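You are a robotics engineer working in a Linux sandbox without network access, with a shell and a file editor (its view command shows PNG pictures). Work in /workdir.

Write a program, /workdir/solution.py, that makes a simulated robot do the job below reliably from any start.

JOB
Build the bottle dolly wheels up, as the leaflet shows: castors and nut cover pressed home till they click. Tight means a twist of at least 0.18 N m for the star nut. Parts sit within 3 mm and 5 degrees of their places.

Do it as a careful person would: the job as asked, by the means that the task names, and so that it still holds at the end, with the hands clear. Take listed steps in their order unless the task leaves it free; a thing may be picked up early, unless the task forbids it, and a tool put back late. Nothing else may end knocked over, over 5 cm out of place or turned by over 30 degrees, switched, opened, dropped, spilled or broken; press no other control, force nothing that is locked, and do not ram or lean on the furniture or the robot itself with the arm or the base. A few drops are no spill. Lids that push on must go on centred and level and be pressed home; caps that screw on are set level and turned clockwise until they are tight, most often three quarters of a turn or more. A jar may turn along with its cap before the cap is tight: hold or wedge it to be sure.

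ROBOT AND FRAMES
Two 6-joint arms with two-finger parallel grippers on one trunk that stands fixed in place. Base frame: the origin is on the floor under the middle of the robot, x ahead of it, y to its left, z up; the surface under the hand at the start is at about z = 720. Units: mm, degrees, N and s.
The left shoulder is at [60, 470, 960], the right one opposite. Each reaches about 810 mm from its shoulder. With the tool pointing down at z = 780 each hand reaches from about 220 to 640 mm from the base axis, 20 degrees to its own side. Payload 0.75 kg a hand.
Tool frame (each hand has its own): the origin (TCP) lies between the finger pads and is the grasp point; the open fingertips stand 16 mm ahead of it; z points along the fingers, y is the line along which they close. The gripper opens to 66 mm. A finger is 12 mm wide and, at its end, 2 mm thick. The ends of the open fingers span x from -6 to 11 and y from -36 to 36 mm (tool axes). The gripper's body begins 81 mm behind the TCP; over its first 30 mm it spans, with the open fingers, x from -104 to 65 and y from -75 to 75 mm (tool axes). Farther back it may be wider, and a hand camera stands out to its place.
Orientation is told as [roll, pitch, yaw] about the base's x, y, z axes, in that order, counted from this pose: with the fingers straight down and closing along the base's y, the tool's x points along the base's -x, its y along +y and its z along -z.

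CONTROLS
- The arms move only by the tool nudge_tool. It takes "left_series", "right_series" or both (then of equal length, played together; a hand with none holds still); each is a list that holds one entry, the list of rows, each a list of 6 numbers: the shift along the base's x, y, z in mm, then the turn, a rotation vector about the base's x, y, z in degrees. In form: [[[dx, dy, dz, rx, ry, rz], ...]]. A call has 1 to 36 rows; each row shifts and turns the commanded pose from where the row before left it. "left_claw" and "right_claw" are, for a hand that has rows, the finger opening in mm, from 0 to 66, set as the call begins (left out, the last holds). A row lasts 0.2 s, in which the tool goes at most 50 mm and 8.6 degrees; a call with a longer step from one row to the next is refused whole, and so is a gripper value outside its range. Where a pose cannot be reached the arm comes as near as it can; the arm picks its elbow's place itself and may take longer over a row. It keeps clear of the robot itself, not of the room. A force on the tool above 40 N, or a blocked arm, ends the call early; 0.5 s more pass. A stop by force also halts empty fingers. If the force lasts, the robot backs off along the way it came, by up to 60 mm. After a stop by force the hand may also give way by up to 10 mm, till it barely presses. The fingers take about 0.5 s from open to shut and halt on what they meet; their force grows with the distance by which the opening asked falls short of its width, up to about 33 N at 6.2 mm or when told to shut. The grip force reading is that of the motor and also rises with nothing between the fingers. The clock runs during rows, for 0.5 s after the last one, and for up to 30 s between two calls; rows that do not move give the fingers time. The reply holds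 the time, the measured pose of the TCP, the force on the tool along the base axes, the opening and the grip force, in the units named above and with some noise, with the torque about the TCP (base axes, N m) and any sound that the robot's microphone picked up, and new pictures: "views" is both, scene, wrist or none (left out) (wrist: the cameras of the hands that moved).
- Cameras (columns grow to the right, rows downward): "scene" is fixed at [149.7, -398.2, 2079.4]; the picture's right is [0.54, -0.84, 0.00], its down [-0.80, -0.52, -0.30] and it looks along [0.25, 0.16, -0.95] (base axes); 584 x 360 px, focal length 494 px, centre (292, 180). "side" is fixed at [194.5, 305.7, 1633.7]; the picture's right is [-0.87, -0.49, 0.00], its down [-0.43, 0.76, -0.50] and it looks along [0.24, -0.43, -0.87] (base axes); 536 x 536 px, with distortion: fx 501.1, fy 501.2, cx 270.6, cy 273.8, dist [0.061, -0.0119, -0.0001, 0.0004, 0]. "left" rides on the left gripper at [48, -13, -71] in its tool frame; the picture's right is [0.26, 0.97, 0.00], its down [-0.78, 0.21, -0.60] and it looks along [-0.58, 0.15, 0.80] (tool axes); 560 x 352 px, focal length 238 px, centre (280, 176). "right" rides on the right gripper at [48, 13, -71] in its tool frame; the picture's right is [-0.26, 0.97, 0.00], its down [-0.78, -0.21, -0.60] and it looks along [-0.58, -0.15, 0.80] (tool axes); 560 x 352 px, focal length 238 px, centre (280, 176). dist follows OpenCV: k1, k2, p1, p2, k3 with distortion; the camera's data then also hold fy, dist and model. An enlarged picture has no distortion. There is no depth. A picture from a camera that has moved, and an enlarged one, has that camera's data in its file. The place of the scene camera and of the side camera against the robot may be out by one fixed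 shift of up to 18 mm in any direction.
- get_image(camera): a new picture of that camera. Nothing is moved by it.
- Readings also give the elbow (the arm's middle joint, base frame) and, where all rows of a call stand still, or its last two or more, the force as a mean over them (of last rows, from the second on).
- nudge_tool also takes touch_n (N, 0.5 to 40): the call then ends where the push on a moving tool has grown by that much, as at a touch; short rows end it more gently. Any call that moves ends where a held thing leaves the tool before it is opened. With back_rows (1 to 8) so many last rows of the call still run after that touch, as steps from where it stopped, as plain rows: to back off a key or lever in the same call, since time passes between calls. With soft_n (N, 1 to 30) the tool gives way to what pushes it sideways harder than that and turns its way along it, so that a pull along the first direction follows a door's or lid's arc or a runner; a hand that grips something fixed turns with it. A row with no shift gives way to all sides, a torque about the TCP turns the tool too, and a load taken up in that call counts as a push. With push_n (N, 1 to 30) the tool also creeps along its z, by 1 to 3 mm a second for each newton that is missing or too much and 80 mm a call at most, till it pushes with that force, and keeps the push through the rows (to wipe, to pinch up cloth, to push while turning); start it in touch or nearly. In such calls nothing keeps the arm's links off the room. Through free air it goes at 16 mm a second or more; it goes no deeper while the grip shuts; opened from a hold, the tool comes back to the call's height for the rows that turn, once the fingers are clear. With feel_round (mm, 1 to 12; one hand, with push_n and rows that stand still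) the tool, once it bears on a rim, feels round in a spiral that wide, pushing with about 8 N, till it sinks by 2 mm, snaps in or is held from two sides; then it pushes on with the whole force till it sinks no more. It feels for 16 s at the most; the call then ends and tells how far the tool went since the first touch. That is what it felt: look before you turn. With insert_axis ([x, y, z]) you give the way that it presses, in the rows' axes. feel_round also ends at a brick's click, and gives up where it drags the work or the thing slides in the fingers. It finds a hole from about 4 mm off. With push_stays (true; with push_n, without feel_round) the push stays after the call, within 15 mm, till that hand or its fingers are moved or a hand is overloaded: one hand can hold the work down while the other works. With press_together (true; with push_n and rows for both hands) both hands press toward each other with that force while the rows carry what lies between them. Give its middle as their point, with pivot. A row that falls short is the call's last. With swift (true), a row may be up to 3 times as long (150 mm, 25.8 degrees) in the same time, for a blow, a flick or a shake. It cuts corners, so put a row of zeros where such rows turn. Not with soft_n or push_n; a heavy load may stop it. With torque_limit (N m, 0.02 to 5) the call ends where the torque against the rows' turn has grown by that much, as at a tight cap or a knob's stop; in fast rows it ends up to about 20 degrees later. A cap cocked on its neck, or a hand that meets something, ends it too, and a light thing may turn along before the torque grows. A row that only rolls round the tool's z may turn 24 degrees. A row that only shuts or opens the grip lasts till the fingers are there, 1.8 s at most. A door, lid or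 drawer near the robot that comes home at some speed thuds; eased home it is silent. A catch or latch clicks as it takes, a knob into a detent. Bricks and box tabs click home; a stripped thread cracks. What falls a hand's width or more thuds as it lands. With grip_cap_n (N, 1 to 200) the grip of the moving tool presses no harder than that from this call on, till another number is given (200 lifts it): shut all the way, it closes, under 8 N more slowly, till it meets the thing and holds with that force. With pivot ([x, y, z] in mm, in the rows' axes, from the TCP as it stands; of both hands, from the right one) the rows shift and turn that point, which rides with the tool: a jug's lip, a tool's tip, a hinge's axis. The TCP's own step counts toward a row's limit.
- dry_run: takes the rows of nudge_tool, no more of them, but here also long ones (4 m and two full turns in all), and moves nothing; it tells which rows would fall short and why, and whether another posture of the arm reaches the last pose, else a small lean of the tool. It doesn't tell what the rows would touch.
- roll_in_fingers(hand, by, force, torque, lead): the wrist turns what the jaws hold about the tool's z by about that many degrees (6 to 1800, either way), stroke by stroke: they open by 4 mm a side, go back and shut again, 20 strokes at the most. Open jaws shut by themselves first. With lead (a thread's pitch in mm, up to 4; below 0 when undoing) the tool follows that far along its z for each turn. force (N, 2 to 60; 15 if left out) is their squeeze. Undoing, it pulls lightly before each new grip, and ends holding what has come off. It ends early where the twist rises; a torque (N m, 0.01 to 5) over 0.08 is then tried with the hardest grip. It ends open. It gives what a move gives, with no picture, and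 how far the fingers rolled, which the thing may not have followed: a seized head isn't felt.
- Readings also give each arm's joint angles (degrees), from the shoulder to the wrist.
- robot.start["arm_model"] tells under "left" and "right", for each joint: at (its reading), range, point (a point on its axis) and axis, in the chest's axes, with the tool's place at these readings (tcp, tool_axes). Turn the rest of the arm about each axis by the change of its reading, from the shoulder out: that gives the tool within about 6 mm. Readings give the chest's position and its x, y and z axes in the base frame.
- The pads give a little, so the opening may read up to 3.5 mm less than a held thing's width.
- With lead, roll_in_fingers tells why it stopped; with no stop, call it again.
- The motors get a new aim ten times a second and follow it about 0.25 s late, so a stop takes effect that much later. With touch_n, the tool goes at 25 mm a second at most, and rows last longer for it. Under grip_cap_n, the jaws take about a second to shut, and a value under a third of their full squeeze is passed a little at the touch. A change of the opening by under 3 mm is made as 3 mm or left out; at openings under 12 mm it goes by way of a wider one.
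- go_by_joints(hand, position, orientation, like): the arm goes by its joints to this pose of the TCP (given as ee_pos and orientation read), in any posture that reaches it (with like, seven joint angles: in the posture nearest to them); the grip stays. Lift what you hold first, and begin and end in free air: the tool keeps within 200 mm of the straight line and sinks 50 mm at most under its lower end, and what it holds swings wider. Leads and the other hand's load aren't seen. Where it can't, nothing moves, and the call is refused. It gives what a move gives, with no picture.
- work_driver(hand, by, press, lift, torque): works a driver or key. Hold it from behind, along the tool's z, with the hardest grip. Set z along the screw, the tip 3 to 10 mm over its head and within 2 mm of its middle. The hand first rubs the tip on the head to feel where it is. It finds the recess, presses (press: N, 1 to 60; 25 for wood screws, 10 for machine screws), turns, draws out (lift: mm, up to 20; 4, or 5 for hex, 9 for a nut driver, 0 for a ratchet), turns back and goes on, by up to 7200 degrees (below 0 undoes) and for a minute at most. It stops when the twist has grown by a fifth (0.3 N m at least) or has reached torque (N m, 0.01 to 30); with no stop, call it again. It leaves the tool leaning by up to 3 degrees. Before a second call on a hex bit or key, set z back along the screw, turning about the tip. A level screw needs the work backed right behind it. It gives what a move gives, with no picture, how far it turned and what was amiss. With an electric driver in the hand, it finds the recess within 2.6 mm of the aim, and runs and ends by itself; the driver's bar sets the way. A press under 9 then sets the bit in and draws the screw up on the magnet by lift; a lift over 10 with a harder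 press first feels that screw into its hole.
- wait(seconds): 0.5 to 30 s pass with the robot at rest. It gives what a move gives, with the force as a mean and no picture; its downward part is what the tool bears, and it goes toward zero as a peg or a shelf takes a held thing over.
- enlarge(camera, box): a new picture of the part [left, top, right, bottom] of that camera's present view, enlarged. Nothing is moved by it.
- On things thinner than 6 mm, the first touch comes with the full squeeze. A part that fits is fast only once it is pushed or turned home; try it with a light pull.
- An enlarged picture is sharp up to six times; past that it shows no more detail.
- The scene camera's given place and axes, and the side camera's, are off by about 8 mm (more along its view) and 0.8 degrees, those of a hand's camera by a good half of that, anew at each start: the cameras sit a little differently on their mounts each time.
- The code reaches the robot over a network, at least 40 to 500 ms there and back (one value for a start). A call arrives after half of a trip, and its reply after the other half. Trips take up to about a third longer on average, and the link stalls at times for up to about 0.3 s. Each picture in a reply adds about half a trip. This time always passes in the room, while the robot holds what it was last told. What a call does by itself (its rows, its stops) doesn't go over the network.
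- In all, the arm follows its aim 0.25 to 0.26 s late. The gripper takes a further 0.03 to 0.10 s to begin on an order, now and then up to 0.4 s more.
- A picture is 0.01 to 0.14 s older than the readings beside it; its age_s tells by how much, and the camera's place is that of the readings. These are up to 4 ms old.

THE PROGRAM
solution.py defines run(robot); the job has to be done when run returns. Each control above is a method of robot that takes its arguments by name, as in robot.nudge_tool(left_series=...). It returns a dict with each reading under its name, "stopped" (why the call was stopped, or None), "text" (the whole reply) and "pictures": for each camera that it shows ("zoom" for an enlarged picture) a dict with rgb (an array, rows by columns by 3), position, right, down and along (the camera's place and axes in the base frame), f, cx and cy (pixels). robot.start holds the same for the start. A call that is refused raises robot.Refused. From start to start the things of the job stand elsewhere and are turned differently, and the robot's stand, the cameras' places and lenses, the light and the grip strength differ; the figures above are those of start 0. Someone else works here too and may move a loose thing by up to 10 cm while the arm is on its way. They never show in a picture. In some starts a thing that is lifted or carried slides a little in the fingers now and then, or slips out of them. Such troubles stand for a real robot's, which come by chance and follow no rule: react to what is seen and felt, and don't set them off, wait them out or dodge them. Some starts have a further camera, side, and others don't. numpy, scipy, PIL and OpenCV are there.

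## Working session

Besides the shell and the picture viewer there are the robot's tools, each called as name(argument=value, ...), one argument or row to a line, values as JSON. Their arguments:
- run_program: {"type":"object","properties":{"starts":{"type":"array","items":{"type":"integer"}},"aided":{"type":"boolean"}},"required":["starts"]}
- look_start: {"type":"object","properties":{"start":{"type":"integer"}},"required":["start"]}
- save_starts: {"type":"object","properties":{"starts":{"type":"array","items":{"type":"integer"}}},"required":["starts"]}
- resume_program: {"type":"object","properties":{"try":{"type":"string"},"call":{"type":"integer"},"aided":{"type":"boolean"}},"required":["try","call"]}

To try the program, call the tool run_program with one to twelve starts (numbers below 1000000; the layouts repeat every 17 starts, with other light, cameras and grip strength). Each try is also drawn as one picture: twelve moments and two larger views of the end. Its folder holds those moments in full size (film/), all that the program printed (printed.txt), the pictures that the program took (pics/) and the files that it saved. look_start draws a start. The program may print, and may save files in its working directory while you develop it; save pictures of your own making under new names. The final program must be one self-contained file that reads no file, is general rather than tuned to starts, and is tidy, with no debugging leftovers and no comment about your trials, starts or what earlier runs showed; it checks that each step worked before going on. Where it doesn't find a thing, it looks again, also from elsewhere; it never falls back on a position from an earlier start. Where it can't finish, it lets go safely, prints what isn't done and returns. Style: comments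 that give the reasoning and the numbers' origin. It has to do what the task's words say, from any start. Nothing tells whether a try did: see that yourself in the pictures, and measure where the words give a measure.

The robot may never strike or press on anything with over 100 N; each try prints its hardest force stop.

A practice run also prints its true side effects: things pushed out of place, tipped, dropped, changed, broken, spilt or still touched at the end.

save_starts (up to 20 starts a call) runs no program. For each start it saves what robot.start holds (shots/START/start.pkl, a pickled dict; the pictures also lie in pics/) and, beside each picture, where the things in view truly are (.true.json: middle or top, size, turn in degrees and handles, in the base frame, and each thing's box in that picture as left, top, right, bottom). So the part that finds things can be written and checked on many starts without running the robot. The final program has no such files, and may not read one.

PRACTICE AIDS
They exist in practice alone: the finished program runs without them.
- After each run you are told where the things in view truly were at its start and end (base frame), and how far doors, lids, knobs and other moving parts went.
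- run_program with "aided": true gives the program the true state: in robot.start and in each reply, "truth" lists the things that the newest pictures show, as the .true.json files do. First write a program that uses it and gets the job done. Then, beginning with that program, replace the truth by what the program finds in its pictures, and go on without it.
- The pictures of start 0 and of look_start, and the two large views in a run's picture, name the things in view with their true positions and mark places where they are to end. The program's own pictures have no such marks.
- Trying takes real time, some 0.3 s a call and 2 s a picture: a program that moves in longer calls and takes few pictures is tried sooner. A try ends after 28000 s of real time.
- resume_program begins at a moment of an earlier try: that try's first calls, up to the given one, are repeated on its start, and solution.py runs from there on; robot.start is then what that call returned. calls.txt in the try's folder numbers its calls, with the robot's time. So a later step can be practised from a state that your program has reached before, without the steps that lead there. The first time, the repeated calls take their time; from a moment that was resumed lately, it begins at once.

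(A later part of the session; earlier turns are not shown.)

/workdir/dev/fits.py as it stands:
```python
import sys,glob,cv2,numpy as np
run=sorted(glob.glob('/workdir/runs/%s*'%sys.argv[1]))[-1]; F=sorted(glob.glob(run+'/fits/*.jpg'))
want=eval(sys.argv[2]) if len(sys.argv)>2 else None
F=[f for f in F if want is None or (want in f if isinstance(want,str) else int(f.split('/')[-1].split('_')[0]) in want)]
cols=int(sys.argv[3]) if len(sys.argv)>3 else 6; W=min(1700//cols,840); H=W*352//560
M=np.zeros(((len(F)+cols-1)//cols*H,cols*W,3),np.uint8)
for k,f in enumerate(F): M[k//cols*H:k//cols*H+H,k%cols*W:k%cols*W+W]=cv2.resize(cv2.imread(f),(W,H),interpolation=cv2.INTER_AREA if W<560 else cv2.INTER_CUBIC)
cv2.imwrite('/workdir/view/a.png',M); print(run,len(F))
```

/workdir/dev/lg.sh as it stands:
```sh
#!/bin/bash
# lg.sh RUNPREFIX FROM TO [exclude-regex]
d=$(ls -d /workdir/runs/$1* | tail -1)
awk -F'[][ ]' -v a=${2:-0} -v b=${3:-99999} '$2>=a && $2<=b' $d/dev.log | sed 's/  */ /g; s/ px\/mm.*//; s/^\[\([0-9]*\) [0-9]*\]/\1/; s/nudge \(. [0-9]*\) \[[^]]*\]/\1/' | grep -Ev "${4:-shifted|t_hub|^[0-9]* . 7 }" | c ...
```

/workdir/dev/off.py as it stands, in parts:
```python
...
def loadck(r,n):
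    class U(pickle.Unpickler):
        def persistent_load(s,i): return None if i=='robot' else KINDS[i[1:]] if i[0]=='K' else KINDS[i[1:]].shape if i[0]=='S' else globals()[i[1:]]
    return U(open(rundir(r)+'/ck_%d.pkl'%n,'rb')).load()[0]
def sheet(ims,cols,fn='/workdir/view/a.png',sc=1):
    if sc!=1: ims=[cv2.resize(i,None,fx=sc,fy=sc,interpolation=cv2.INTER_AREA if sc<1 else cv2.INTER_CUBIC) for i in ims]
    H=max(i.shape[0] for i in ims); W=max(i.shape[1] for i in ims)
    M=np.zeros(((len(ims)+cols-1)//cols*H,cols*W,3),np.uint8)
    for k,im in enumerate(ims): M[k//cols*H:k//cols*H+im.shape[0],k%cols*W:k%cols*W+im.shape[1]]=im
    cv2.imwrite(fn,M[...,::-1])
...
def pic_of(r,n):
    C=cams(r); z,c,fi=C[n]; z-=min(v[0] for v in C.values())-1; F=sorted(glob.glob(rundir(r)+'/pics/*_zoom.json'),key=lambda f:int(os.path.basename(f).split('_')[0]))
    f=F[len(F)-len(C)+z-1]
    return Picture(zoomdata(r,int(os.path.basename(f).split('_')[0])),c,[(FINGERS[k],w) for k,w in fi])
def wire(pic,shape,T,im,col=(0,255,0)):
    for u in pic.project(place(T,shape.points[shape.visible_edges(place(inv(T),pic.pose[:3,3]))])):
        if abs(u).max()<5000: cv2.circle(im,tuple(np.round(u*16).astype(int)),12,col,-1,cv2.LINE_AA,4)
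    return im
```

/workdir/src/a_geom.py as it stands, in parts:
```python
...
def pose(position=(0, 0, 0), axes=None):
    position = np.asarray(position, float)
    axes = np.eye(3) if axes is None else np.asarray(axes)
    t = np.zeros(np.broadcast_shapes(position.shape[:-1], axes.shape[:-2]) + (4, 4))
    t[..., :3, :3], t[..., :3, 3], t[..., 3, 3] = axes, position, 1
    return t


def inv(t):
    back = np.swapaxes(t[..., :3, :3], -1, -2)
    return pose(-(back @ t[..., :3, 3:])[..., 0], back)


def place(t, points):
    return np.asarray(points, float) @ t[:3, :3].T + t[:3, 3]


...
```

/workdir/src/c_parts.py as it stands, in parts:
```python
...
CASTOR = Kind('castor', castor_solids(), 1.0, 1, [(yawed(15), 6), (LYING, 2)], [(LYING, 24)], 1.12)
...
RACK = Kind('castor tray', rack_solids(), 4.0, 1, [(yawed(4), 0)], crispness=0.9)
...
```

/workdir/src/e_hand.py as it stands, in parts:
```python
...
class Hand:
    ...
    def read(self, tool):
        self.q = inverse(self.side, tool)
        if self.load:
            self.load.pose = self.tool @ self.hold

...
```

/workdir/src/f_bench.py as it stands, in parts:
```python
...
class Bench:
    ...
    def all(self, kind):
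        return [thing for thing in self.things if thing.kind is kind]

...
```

View /workdir/view/a.png

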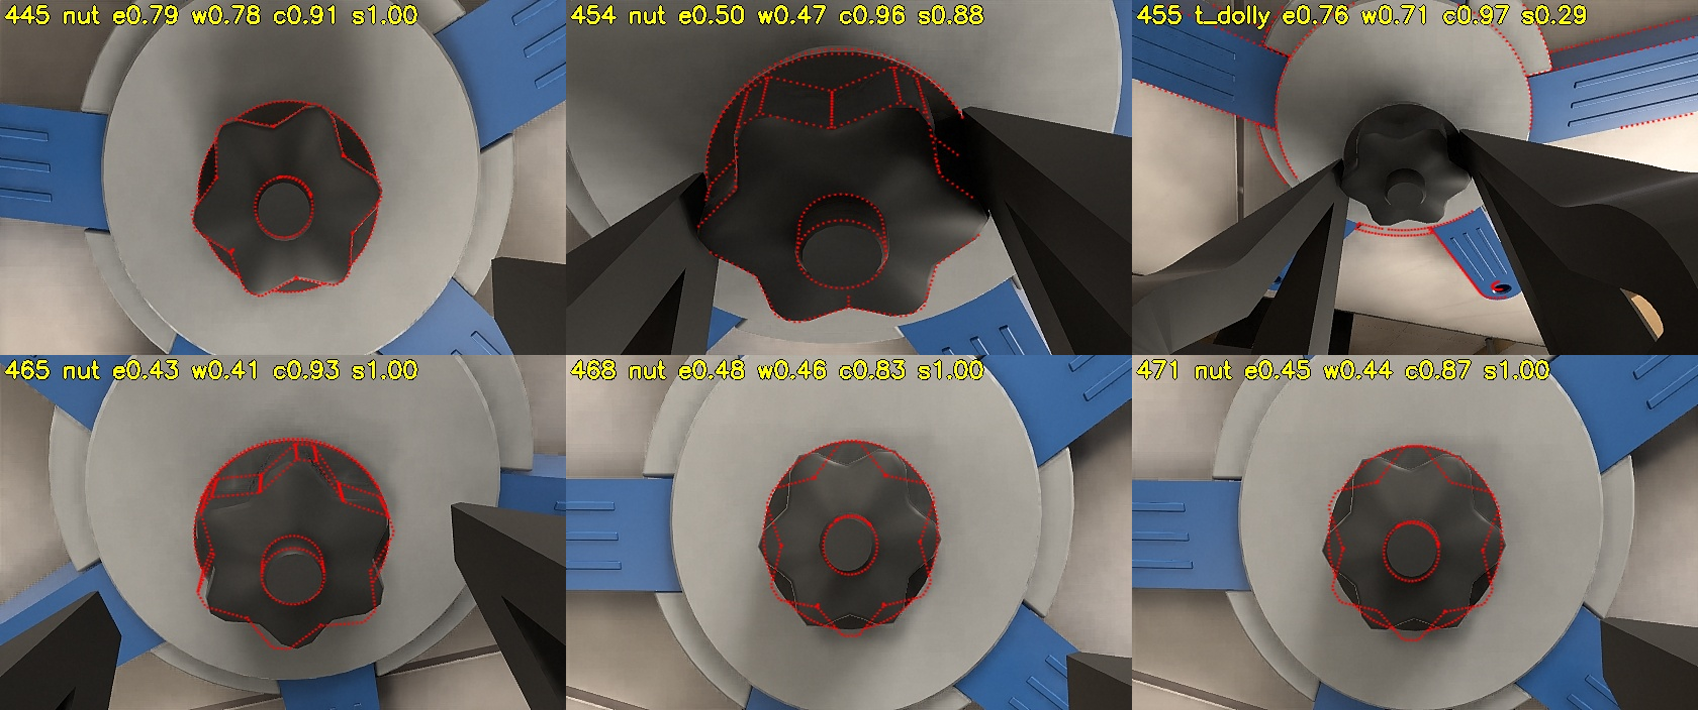

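```bash
cd /workdir; W=150 dev/lg.sh 042_start57 634 720 'shifted|t_hub|^[0-9]* . 7 '
```

```text
634 STEP add castor 3 80s cpu 5s
634 CHECKPOINT add castor 3 634
634 > grasp right
635 r 13 {'right_claw': 66.0} -> [508.2, -359.2, 821.6] F [-4.3, -1.3, 1.2] M [0.01, 0.06, 0.07] w 65.8 
636 fit#283 castor e0.65 w0.60 c0.95 s1.00 [ 524.9 -371.7 736.4] yaw -34.2 tilt 87.0
638 r 15 {'right_claw': 28.0} -> [515.1, -403.5, 798.2] F [-5.4, -0.1, 0.9] M [-0.03, -0.07, 0.07] w 27.8 
639 fit#284 castor e0.72 w0.70 c0.92 s0.94 [ 525.6 -372.1 736.3] yaw -34.0 tilt 86.9
641 lined up [ -1.22 4.7 -26.51 -0.39 -0.2 -0.13] step [ -1.69 5.06 -26.41]
642 r 5 -> [508.3, -394.0, 744.2] F [1.1, 0.0, 0.9] M [-0.03, 0.08, -0.04] w 27.8 
643 r 2 -> [507.3, -393.5, 742.2] F [0.2, 0.2, 1.6] M [-0.01, 0.02, -0.01] w 27.8 
644 r 1 {'right_claw': 0.0} -> [506.6, -393.1, 742.3] F [-0.2, -0.1, 4.8] M [0.02, -0.1, 0.09] w 9.9 
645 r 8 -> [504.0, -393.5, 778.5] F [3.2, -0.2, -4.2] M [-0.03, -0.18, 0.05] w 9.9 
646 fit#285 castor e0.47 w0.44 c0.78 s0.26 [ 522.8 -370.3 772.6] yaw -34.2 tilt 87.3
646 fit#286 castor e0.46 w0.43 c0.96 s0.25 [ 521.7 -370.8 767.8] yaw -36.8 tilt 97.2
646 > hand_over right
647 r 18 -> [508.4, 25.3, 837.0] F [11.8, 2.1, 9.0] M [-1.23, 0.77, 0.77] w 9.5 
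648 l 17 {'left_claw': 48.0} -> [517.7, 128.4, 887.4] F [-3.1, 1.5, 1.3] M [0.02, 0.07, -0.1] w 48.0 
649 fit#287 castor e0.31 w0.28 c0.84 s1.00 [512.6 56.2 839.1] yaw 7.3 tilt 71.1
649 fit#288 castor e0.42 w0.40 c0.82 s1.00 [508.1 64.4 842.2] yaw 5.4 tilt 68.6
649 fit#289 castor e0.69 w0.63 c0.91 s1.00 [510.6 59.2 836.6] yaw -2.9 tilt 65.6
650 l 3 {'left_claw': 48.0} -> [524.3, 121.6, 872.2] F [-5.9, 1.6, 0.9] M [0.04, 0.04, 0.09] w 48.0 
651 fit#290 castor e0.65 w0.63 c0.89 s1.00 [511.7 59.6 836.6] yaw 2.0 tilt 65.3
653 lined up [ 3.81 -43.72 -19.24 -0.09 0.4 0.38] step [ 2.81 -43.43 -20.03]
655 l 1 {'left_claw': 0.0} -> [522.6, 67.9, 843.8] F [-5.4, 2.6, 0.7] M [-0.01, -0.07, 0.08] w 9.0 
656 l 1 {'left_claw': 48.0} -> [523.1, 67.6, 844.7] F [-1.6, 1.2, 0.8] M [0.06, 0.06, -0.01] w 48.0 
657 SETBACK the fingers did not get hold of the castor
657 > hand_over right
658 l 16 -> [260.4, 636.4, 1063.1] F [2.3, 2.5, 1.1] M [0.0, -0.1, -0.05] w 48.0 
659 r 6 -> [335.2, 145.4, 805.0] F [0.5, 1.5, 1.0] M [-0.08, -0.01, 0.05] w 8.5 
660 l 18 {'left_claw': 48.0} -> [373.3, 249.0, 847.6] F [0.9, 0.1, 0.8] M [-0.02, 0.1, -0.05] w 48.0 
661 fit#291 castor e0.25 w0.22 c0.29 s1.00 [345.1 176.4 812.5] yaw -6.6 tilt 76.1
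661 fit#292 castor e0.43 w0.41 c0.70 s0.97 [341.6 165.3 815.7] yaw -3.0 tilt 61.2
661 fit#293 castor e0.70 w0.69 c0.86 s1.00 [344.5 169.4 816.1] yaw -14.3 tilt 54.3
662 l 5 {'left_claw': 48.0} -> [362.5, 223.8, 860.1] F [3.2, -0.6, -2.6] M [-0.08, 0.06, 0.03] w 48.0 
663 fit#294 castor e0.63 w0.61 c0.91 s0.99 [346.2 168.3 815.2] yaw -10.5 tilt 54.9
665 lined up [ -2.75 -40.02 -27.53 -0.11 -0.75 0.01] step [ -3.31 -39.65 -27.99]
666 l 8 -> [359.4, 175.4, 824.8] F [-2.9, 1.4, 1.4] M [-0.05, 0.11, -0.04] w 48.0 
667 l 1 {'left_claw': 0.0} -> [359.9, 175.2, 824.4] F [-1.7, -0.1, 1.2] M [-0.05, 0.04, -0.05] w 26.9 
667 > let_go right
668 r 2 -> [335.9, 143.6, 800.1] F [-3.9, -10.0, 3.5] M [0.16, -0.08, -0.02] w 8.5 
669 r 1 {'right_claw': 25.9} -> [336.1, 143.1, 797.8] F [-0.9, -2.9, 1.6] M [-0.08, 0.04, 0.08] w 25.5 
670 r 6 -> [326.9, 117.8, 816.6] F [2.9, 9.0, -2.1] M [-0.03, 0.02, -0.06] w 25.5 
671 r 29 -> [261.5, -636.8, 1066.0] F [2.6, -1.7, 1.7] M [-0.08, -0.02, -0.01] w 25.5 
671 > take_aim left castor
672 l 20 -> [346.7, 68.6, 819.8] F [-5.4, 6.4, -0.3] M [0.01, 0.06, -0.09] w 26.9 
673 fit#295 castor e0.71 w0.69 c0.93 s0.85 [340. 69.3 810. ] yaw 81.8 tilt 4.2
674 fit#296 t_dolly24 e0.15 w0.10 c0.00 s0.05 [351.9 -70.2 760.7] yaw 156.3 tilt 0.0
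674 mis [-43.26 -2.41 46.09 -4.15 0.56 0.12]
675 fit#297 dolly e0.00 w0.00 c0.00 s0.00 [ 6.4 7.7 40.5] yaw 0.0 tilt 0.0
675 fit#298 dolly e0.00 w0.00 c0.00 s0.00 [ 6.4 7.7 40.5] yaw 0.0 tilt 0.0
676 fit#299 dolly e0.11 w0.09 c0.36 s0.29 [390.4 24.5 762.1] yaw 102.8 tilt 1.1
677 l 4 -> [425.1, 66.7, 851.2] F [-8.4, 8.6, -0.5] M [0.01, 0.01, 0.05] w 26.9 
678 fit#300 castor e0.71 w0.69 c0.91 s0.84 [418.4 68.6 841.5] yaw 82.1 tilt 4.6
679 fit#301 t_dolly24 e0.18 w0.15 c0.00 s0.05 [351.8 -80.5 760.7] yaw 149.3 tilt 0.0
679 mis [35.32 -3.37 77.73 -4.55 0.35 0.53]
680 fit#302 dolly e0.00 w0.00 c0.00 s0.00 [ 6.4 7.7 40.5] yaw 0.0 tilt 0.0
680 fit#303 dolly e0.00 w0.00 c0.00 s0.00 [ 6.4 7.7 40.5] yaw 0.0 tilt 0.0
681 fit#304 dolly e0.27 w0.18 c0.19 s0.30 [281.8 13.1 758.4] yaw -113.0 tilt 2.2
682 l 4 -> [475.4, 67.3, 821.2] F [-10.0, 9.4, -0.2] M [0.03, 0.05, 0.05] w 26.9 
683 fit#305 castor e0.70 w0.68 c0.93 s0.84 [468.8 69.5 811.7] yaw 81.7 tilt 4.5
684 fit#306 t_dolly24 e0.12 w0.10 c0.01 s0.07 [351. -74.9 760.4] yaw 168.4 tilt 0.0
684 mis [85.62 -2.32 47.88 -4.44 0.46 0.12]
685 fit#307 dolly e0.00 w0.00 c0.00 s0.00 [ 6.4 7.7 40.5] yaw 0.0 tilt 0.0
685 fit#308 dolly e0.00 w0.00 c0.00 s0.00 [ 6.4 7.7 40.5] yaw 0.0 tilt 0.0
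686 fit#309 dolly e0.19 w0.13 c0.22 s0.27 [348.6 21.1 759.6] yaw 169.4 tilt 1.9
686 SETBACK lost track of the dolly
686 > find_again dolly
686 > search dolly
687 l 22 -> [262.0, 633.7, 1064.0] F [2.6, 1.6, 0.9] M [-0.09, 0.03, 0.07] w 26.8 
689 r 18 {'right_claw': 66.0} -> [390.5, -143.5, 1019.0] F [-4.8, -3.5, -1.9] M [0.04, -0.1, 0.05] w 65.5 
691 r 16 -> [262.8, -636.2, 1068.1] F [2.8, -2.6, 1.1] M [0.04, -0.06, -0.06] w 65.5 
700 l 21 -> [399.3, 62.4, 1019.8] F [-6.8, 6.0, -3.1] M [-0.02, -0.1, -0.03] w 26.8 
702 l 19 -> [260.4, 637.6, 1061.3] F [1.6, 1.4, 1.3] M [-0.05, 0.01, 0.06] w 26.8 
703 r 11 {'right_claw': 66.0} -> [361.4, -333.7, 1012.9] F [-3.5, -0.9, -0.8] M [-0.03, -0.01, 0.1] w 65.5 
705 r 9 -> [260.6, -637.7, 1061.3] F [2.7, -1.7, 1.8] M [-0.02, -0.05, -0.06] w 65.5 
706 l 22 -> [539.1, 79.7, 1007.3] F [-6.8, 5.1, -2.9] M [-0.02, -0.03, -0.02] w 26.8 
708 l 20 -> [263.9, 637.0, 1062.6] F [2.7, 1.1, 0.8] M [0.03, -0.06, 0.06] w 26.8 
709 r 15 {'right_claw': 66.0} -> [550.0, -307.4, 1014.2] F [-6.8, -1.8, -1.7] M [-0.02, 0.05, 0.11] w 65.5 
711 r 13 -> [261.7, -639.6, 1060.8] F [2.9, -1.5, 1.5] M [-0.02, -0.1, -0.05] w 65.5 
712 l 10 -> [370.5, 350.0, 1017.8] F [-3.1, 0.6, -1.5] M [0.04, 0.03, -0.06] w 26.8 
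714 l 8 -> [582.0, 341.1, 1016.9] F [-6.3, 0.8, -1.9] M [-0.03, -0.04, -0.07] w 26.8 
716 l 13 -> [262.6, 637.2, 1061.3] F [2.0, 1.5, 1.4] M [0.0, -0.09, 0.08] w 26.8 
717 r 6 {'right_claw': 66.0} -> [350.2, -541.8, 1022.0] F [-4.4, 0.9, -1.7] M [-0.04, -0.07, 0.04] w 65.5 
720 SETBACK a dolly is nowhere in sight
720 > find_again dolly
720 > search dolly
```

View /workdir/runs/042_start57/film.png

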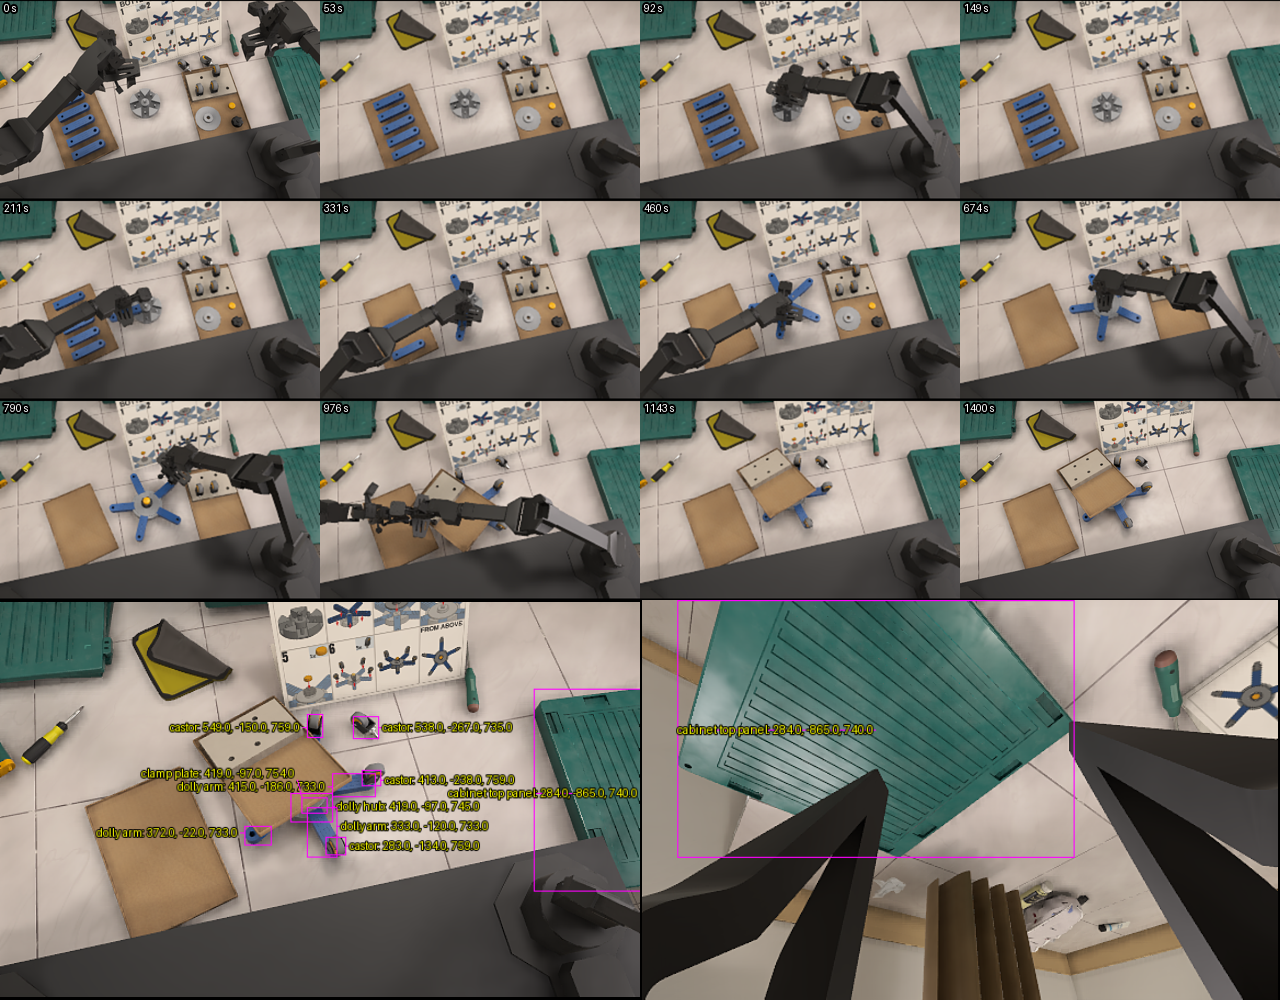

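```bash
cd /workdir; python3 dev/fits.py 042_start57 '[285,286,289,290,293,294,295,296,299]' 3; sed -n 645,660p runs/042_start57/calls.txt | cut -c1-200; ls runs/042_start57/pics | tail -5
```

```text
/workdir/runs/042_start57 9
645 934.0 s nudge_tool
646 934.1 s enlarge
647 939.0 s nudge_tool
648 943.1 s nudge_tool
649 943.2 s enlarge
650 945.4 s nudge_tool
651 945.5 s enlarge
652 947.8 s nudge_tool
653 949.8 s nudge_tool
654 951.9 s nudge_tool
655 953.1 s nudge_tool
656 954.1 s nudge_tool
657 956.1 s nudge_tool
658 960.0 s nudge_tool
659 962.1 s nudge_tool
660 966.3 s nudge_tool
947_zoom.png
950_zoom.json
950_zoom.png
952_zoom.json
952_zoom.png
```

View /workdir/view/a.png

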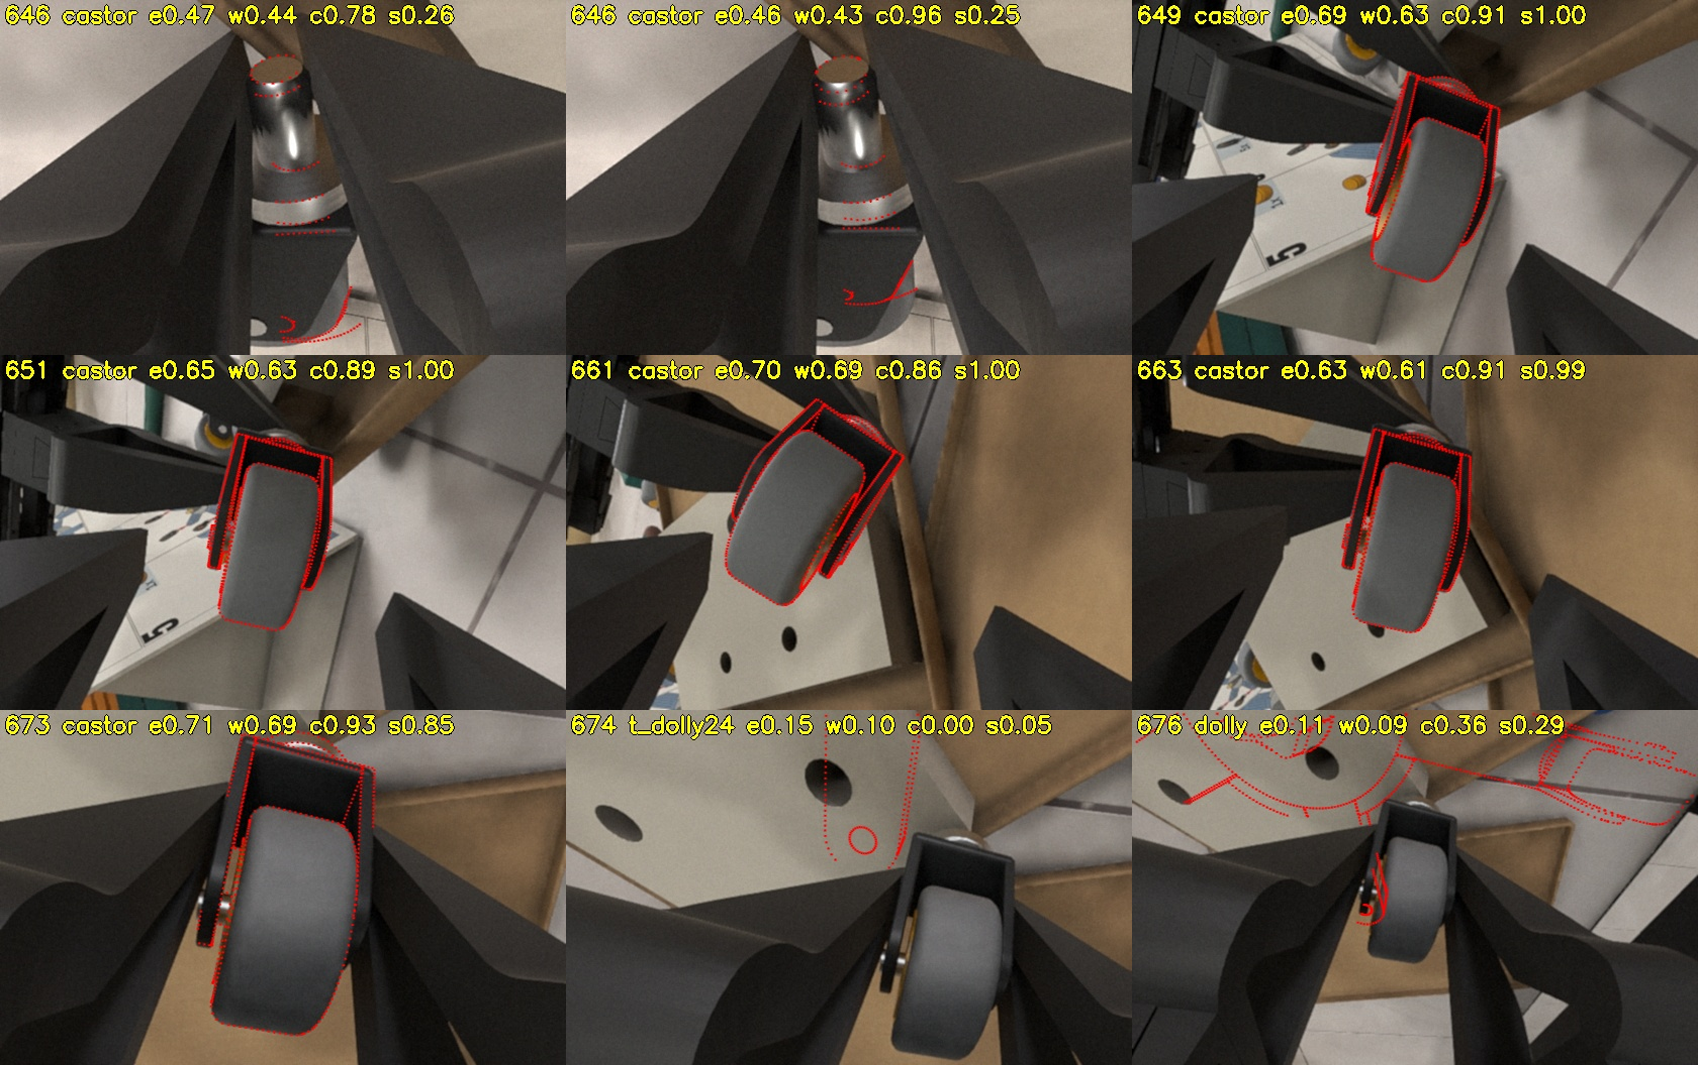

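```bash
cd /workdir; ls runs/042_start57/pics | grep png | awk -F_ '$1>=630 && $1<=665' | tr '\n' ' '; ls runs/042_start57/film; cat dev/off.py; python3 - <<'E'
import cv2,numpy as np,glob
fs=[f for f in sorted(glob.glob('/workdir/runs/042_start57/pics/*.png')) if 635<=int(f.split('/')[-1].split('_')[0])<=651]
ims=[cv2.putText(cv2.resize(cv2.imread(f),(560,352)),f.split('/')[-1],(5,20),0,0.7,(0,255,255),2) for f in fs]
while len(ims)%3: ims.append(ims[0]*0)
cv2.imwrite('/workdir/view/a.png',np.vstack([np.hstack(ims[i:i+3]) for i in range(0,len(ims),3)]))
E
```

```text
631_zoom.png 632_zoom.png 635_zoom.png 641_zoom.png 642_zoom.png 646_zoom.png 647_zoom.png 649_zoom.png 650_zoom.png 658_zoom.png 659_zoom.png 661_zoom.png 00_0s.png
01_53s.png
02_92s.png
03_149s.png
04_211s.png
05_331s.png
06_460s.png
07_674s.png
08_790s.png
09_976s.png
10_1143s.png
11_1400s.png
import os,sys,glob,json
_cwd=os.getcwd(); os.chdir('/tmp')
exec(''.join(open(f).read() for f in sorted(glob.glob('/workdir/src/*.py')))+open('/workdir/dev/hooks.py').read())
os.chdir(_cwd)
def rundir(r): return sorted(glob.glob('/workdir/runs/%s*'%r))[-1]
def zoomdata(r,n):
    d=json.load(open(rundir(r)+'/pics/%03d_zoom.json'%n)); d['rgb']=cv2.imread(rundir(r)+'/pics/%03d_zoom.png'%n)[...,::-1].copy(); return d
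def loadck(r,n):
    class U(pickle.Unpickler):
        def persistent_load(s,i): return None if i=='robot' else KINDS[i[1:]] if i[0]=='K' else KINDS[i[1:]].shape if i[0]=='S' else globals()[i[1:]]
    return U(open(rundir(r)+'/ck_%d.pkl'%n,'rb')).load()[0]
def sheet(ims,cols,fn='/workdir/view/a.png',sc=1):
    if sc!=1: ims=[cv2.resize(i,None,fx=sc,fy=sc,interpolation=cv2.INTER_AREA if sc<1 else cv2.INTER_CUBIC) for i in ims]
    H=max(i.shape[0] for i in ims); W=max(i.shape[1] for i in ims)
    M=np.zeros(((len(ims)+cols-1)//cols*H,cols*W,3),np.uint8)
    for k,im in enumerate(ims): M[k//cols*H:k//cols*H+im.shape[0],k%cols*W:k%cols*W+im.shape[1]]=im
    cv2.imwrite(fn,M[...,::-1])
def cams(r):
    out={}
    with open(rundir(r)+'/cams.pkl','rb') as f:
        while True:
            try: n,z,c,fi=pickle.load(f); out[n]=(z,c,fi)
            except EOFError: return out
def pic_of(r,n):
    C=cams(r); z,c,fi=C[n]; z-=min(v[0] for v in C.values())-1; F=sorted(glob.glob(rundir(r)+'/pics/*_zoom.json'),key=lambda f:int(os.path.basename(f).split('_')[0]))
    f=F[len(F)-len(C)+z-1]
    return Picture(zoomdata(r,int(os.path.basename(f).split('_')[0])),c,[(FINGERS[k],w) for k,w in fi])
def wire(pic,shape,T,im,col=(0,255,0)):
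    for u in pic.project(place(T,shape.points[shape.visible_edges(place(inv(T),pic.pose[:3,3]))])):
        if abs(u).max()<5000: cv2.circle(im,tuple(np.round(u*16).astype(int)),12,col,-1,cv2.LINE_AA,4)
    return im
```

View /workdir/view/a.png

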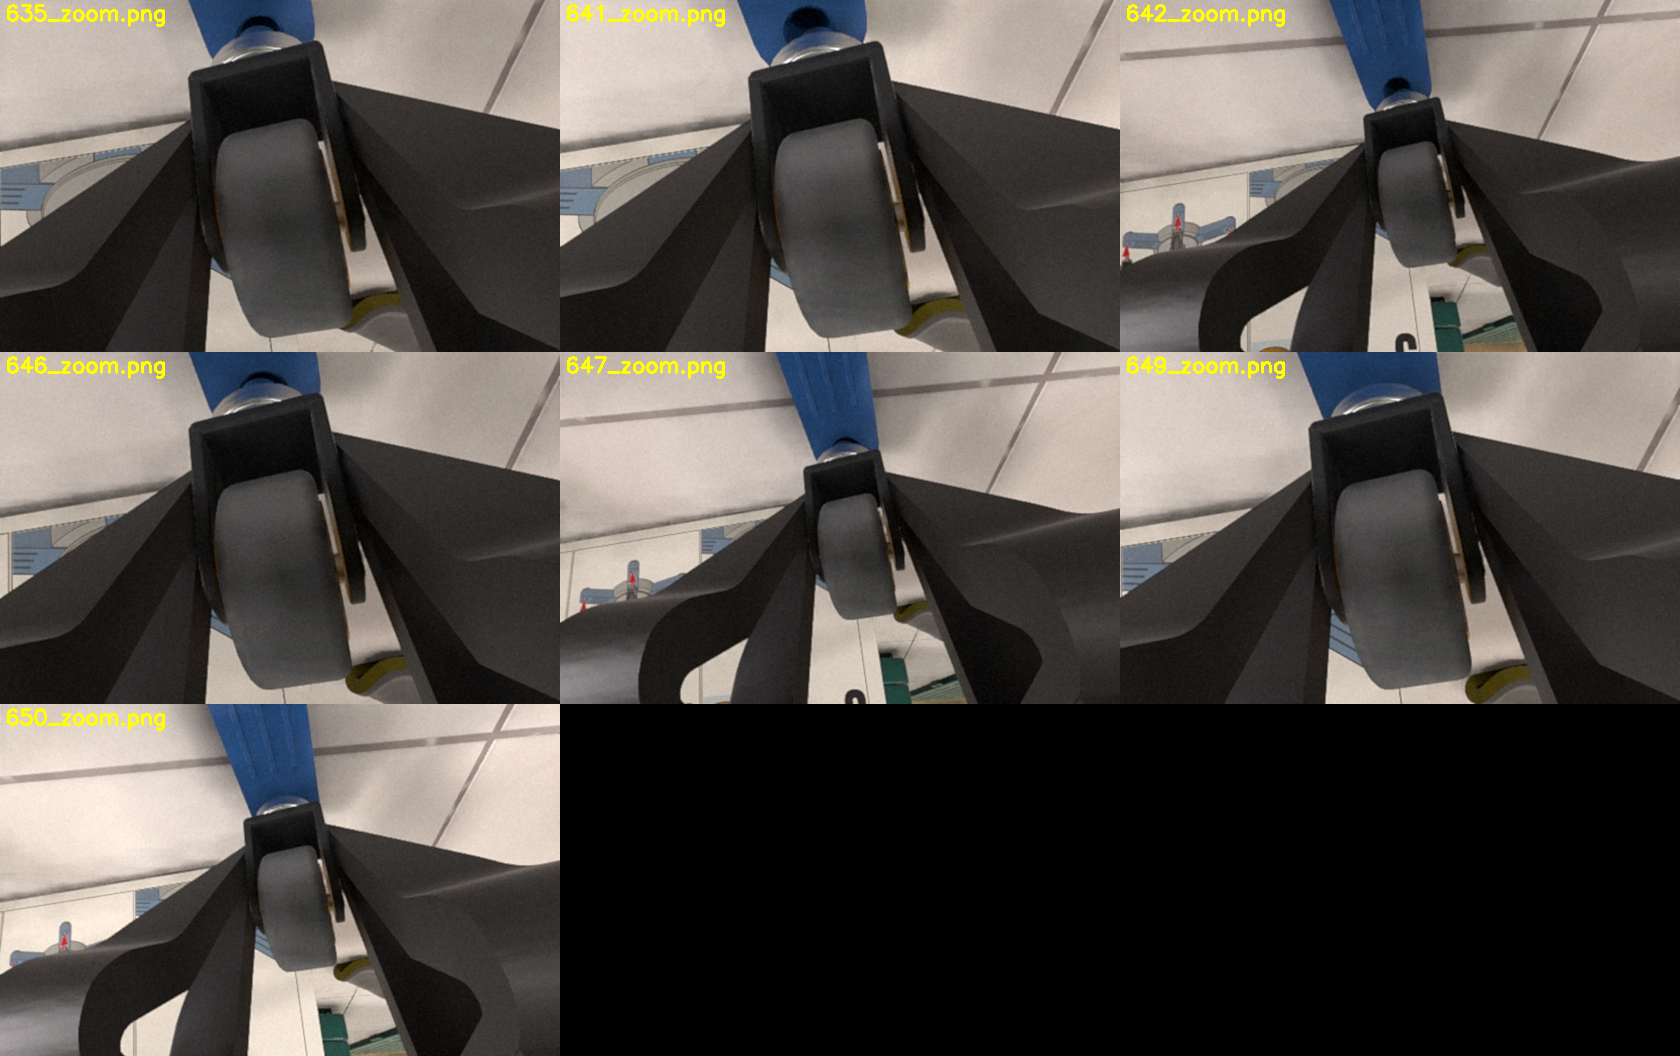

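```bash
cd /workdir; cat > /tmp/a.py <<'E'
exec(open('/workdir/dev/off.py').read())
r='042_start57'; b=loadck(r,634); rack=b.all(RACK)[0]
print(rack.pose.round(2))
ims=[]
for n in (636,637,639,646,649,651):
    p=pic_of(r,n); im=p.rgb.copy()
    if n<646: im=wire(p,rack.shape,rack.pose,im)
    ims.append(im)
sheet(ims,3)
for c in b.all(CASTOR): print(place(inv(rack.pose),c.centre), place(inv(rack.pose),c.pose[:3,3]))
print(place(inv(rack.pose),[507,-393,742]))
E
python3 /tmp/a.py
```

```text
[[   1.      0.      0.02  344.11]
 [  -0.      1.     -0.   -350.5 ]
 [  -0.02    0.      1.    721.  ]
 [   0.      0.      0.      1.  ]]
[178.72  87.21  18.77] [147.83  67.    16.38]
[179.66 -20.53  17.88] [151.76 -44.75  19.55]
[162.75 -41.64  23.68]
```

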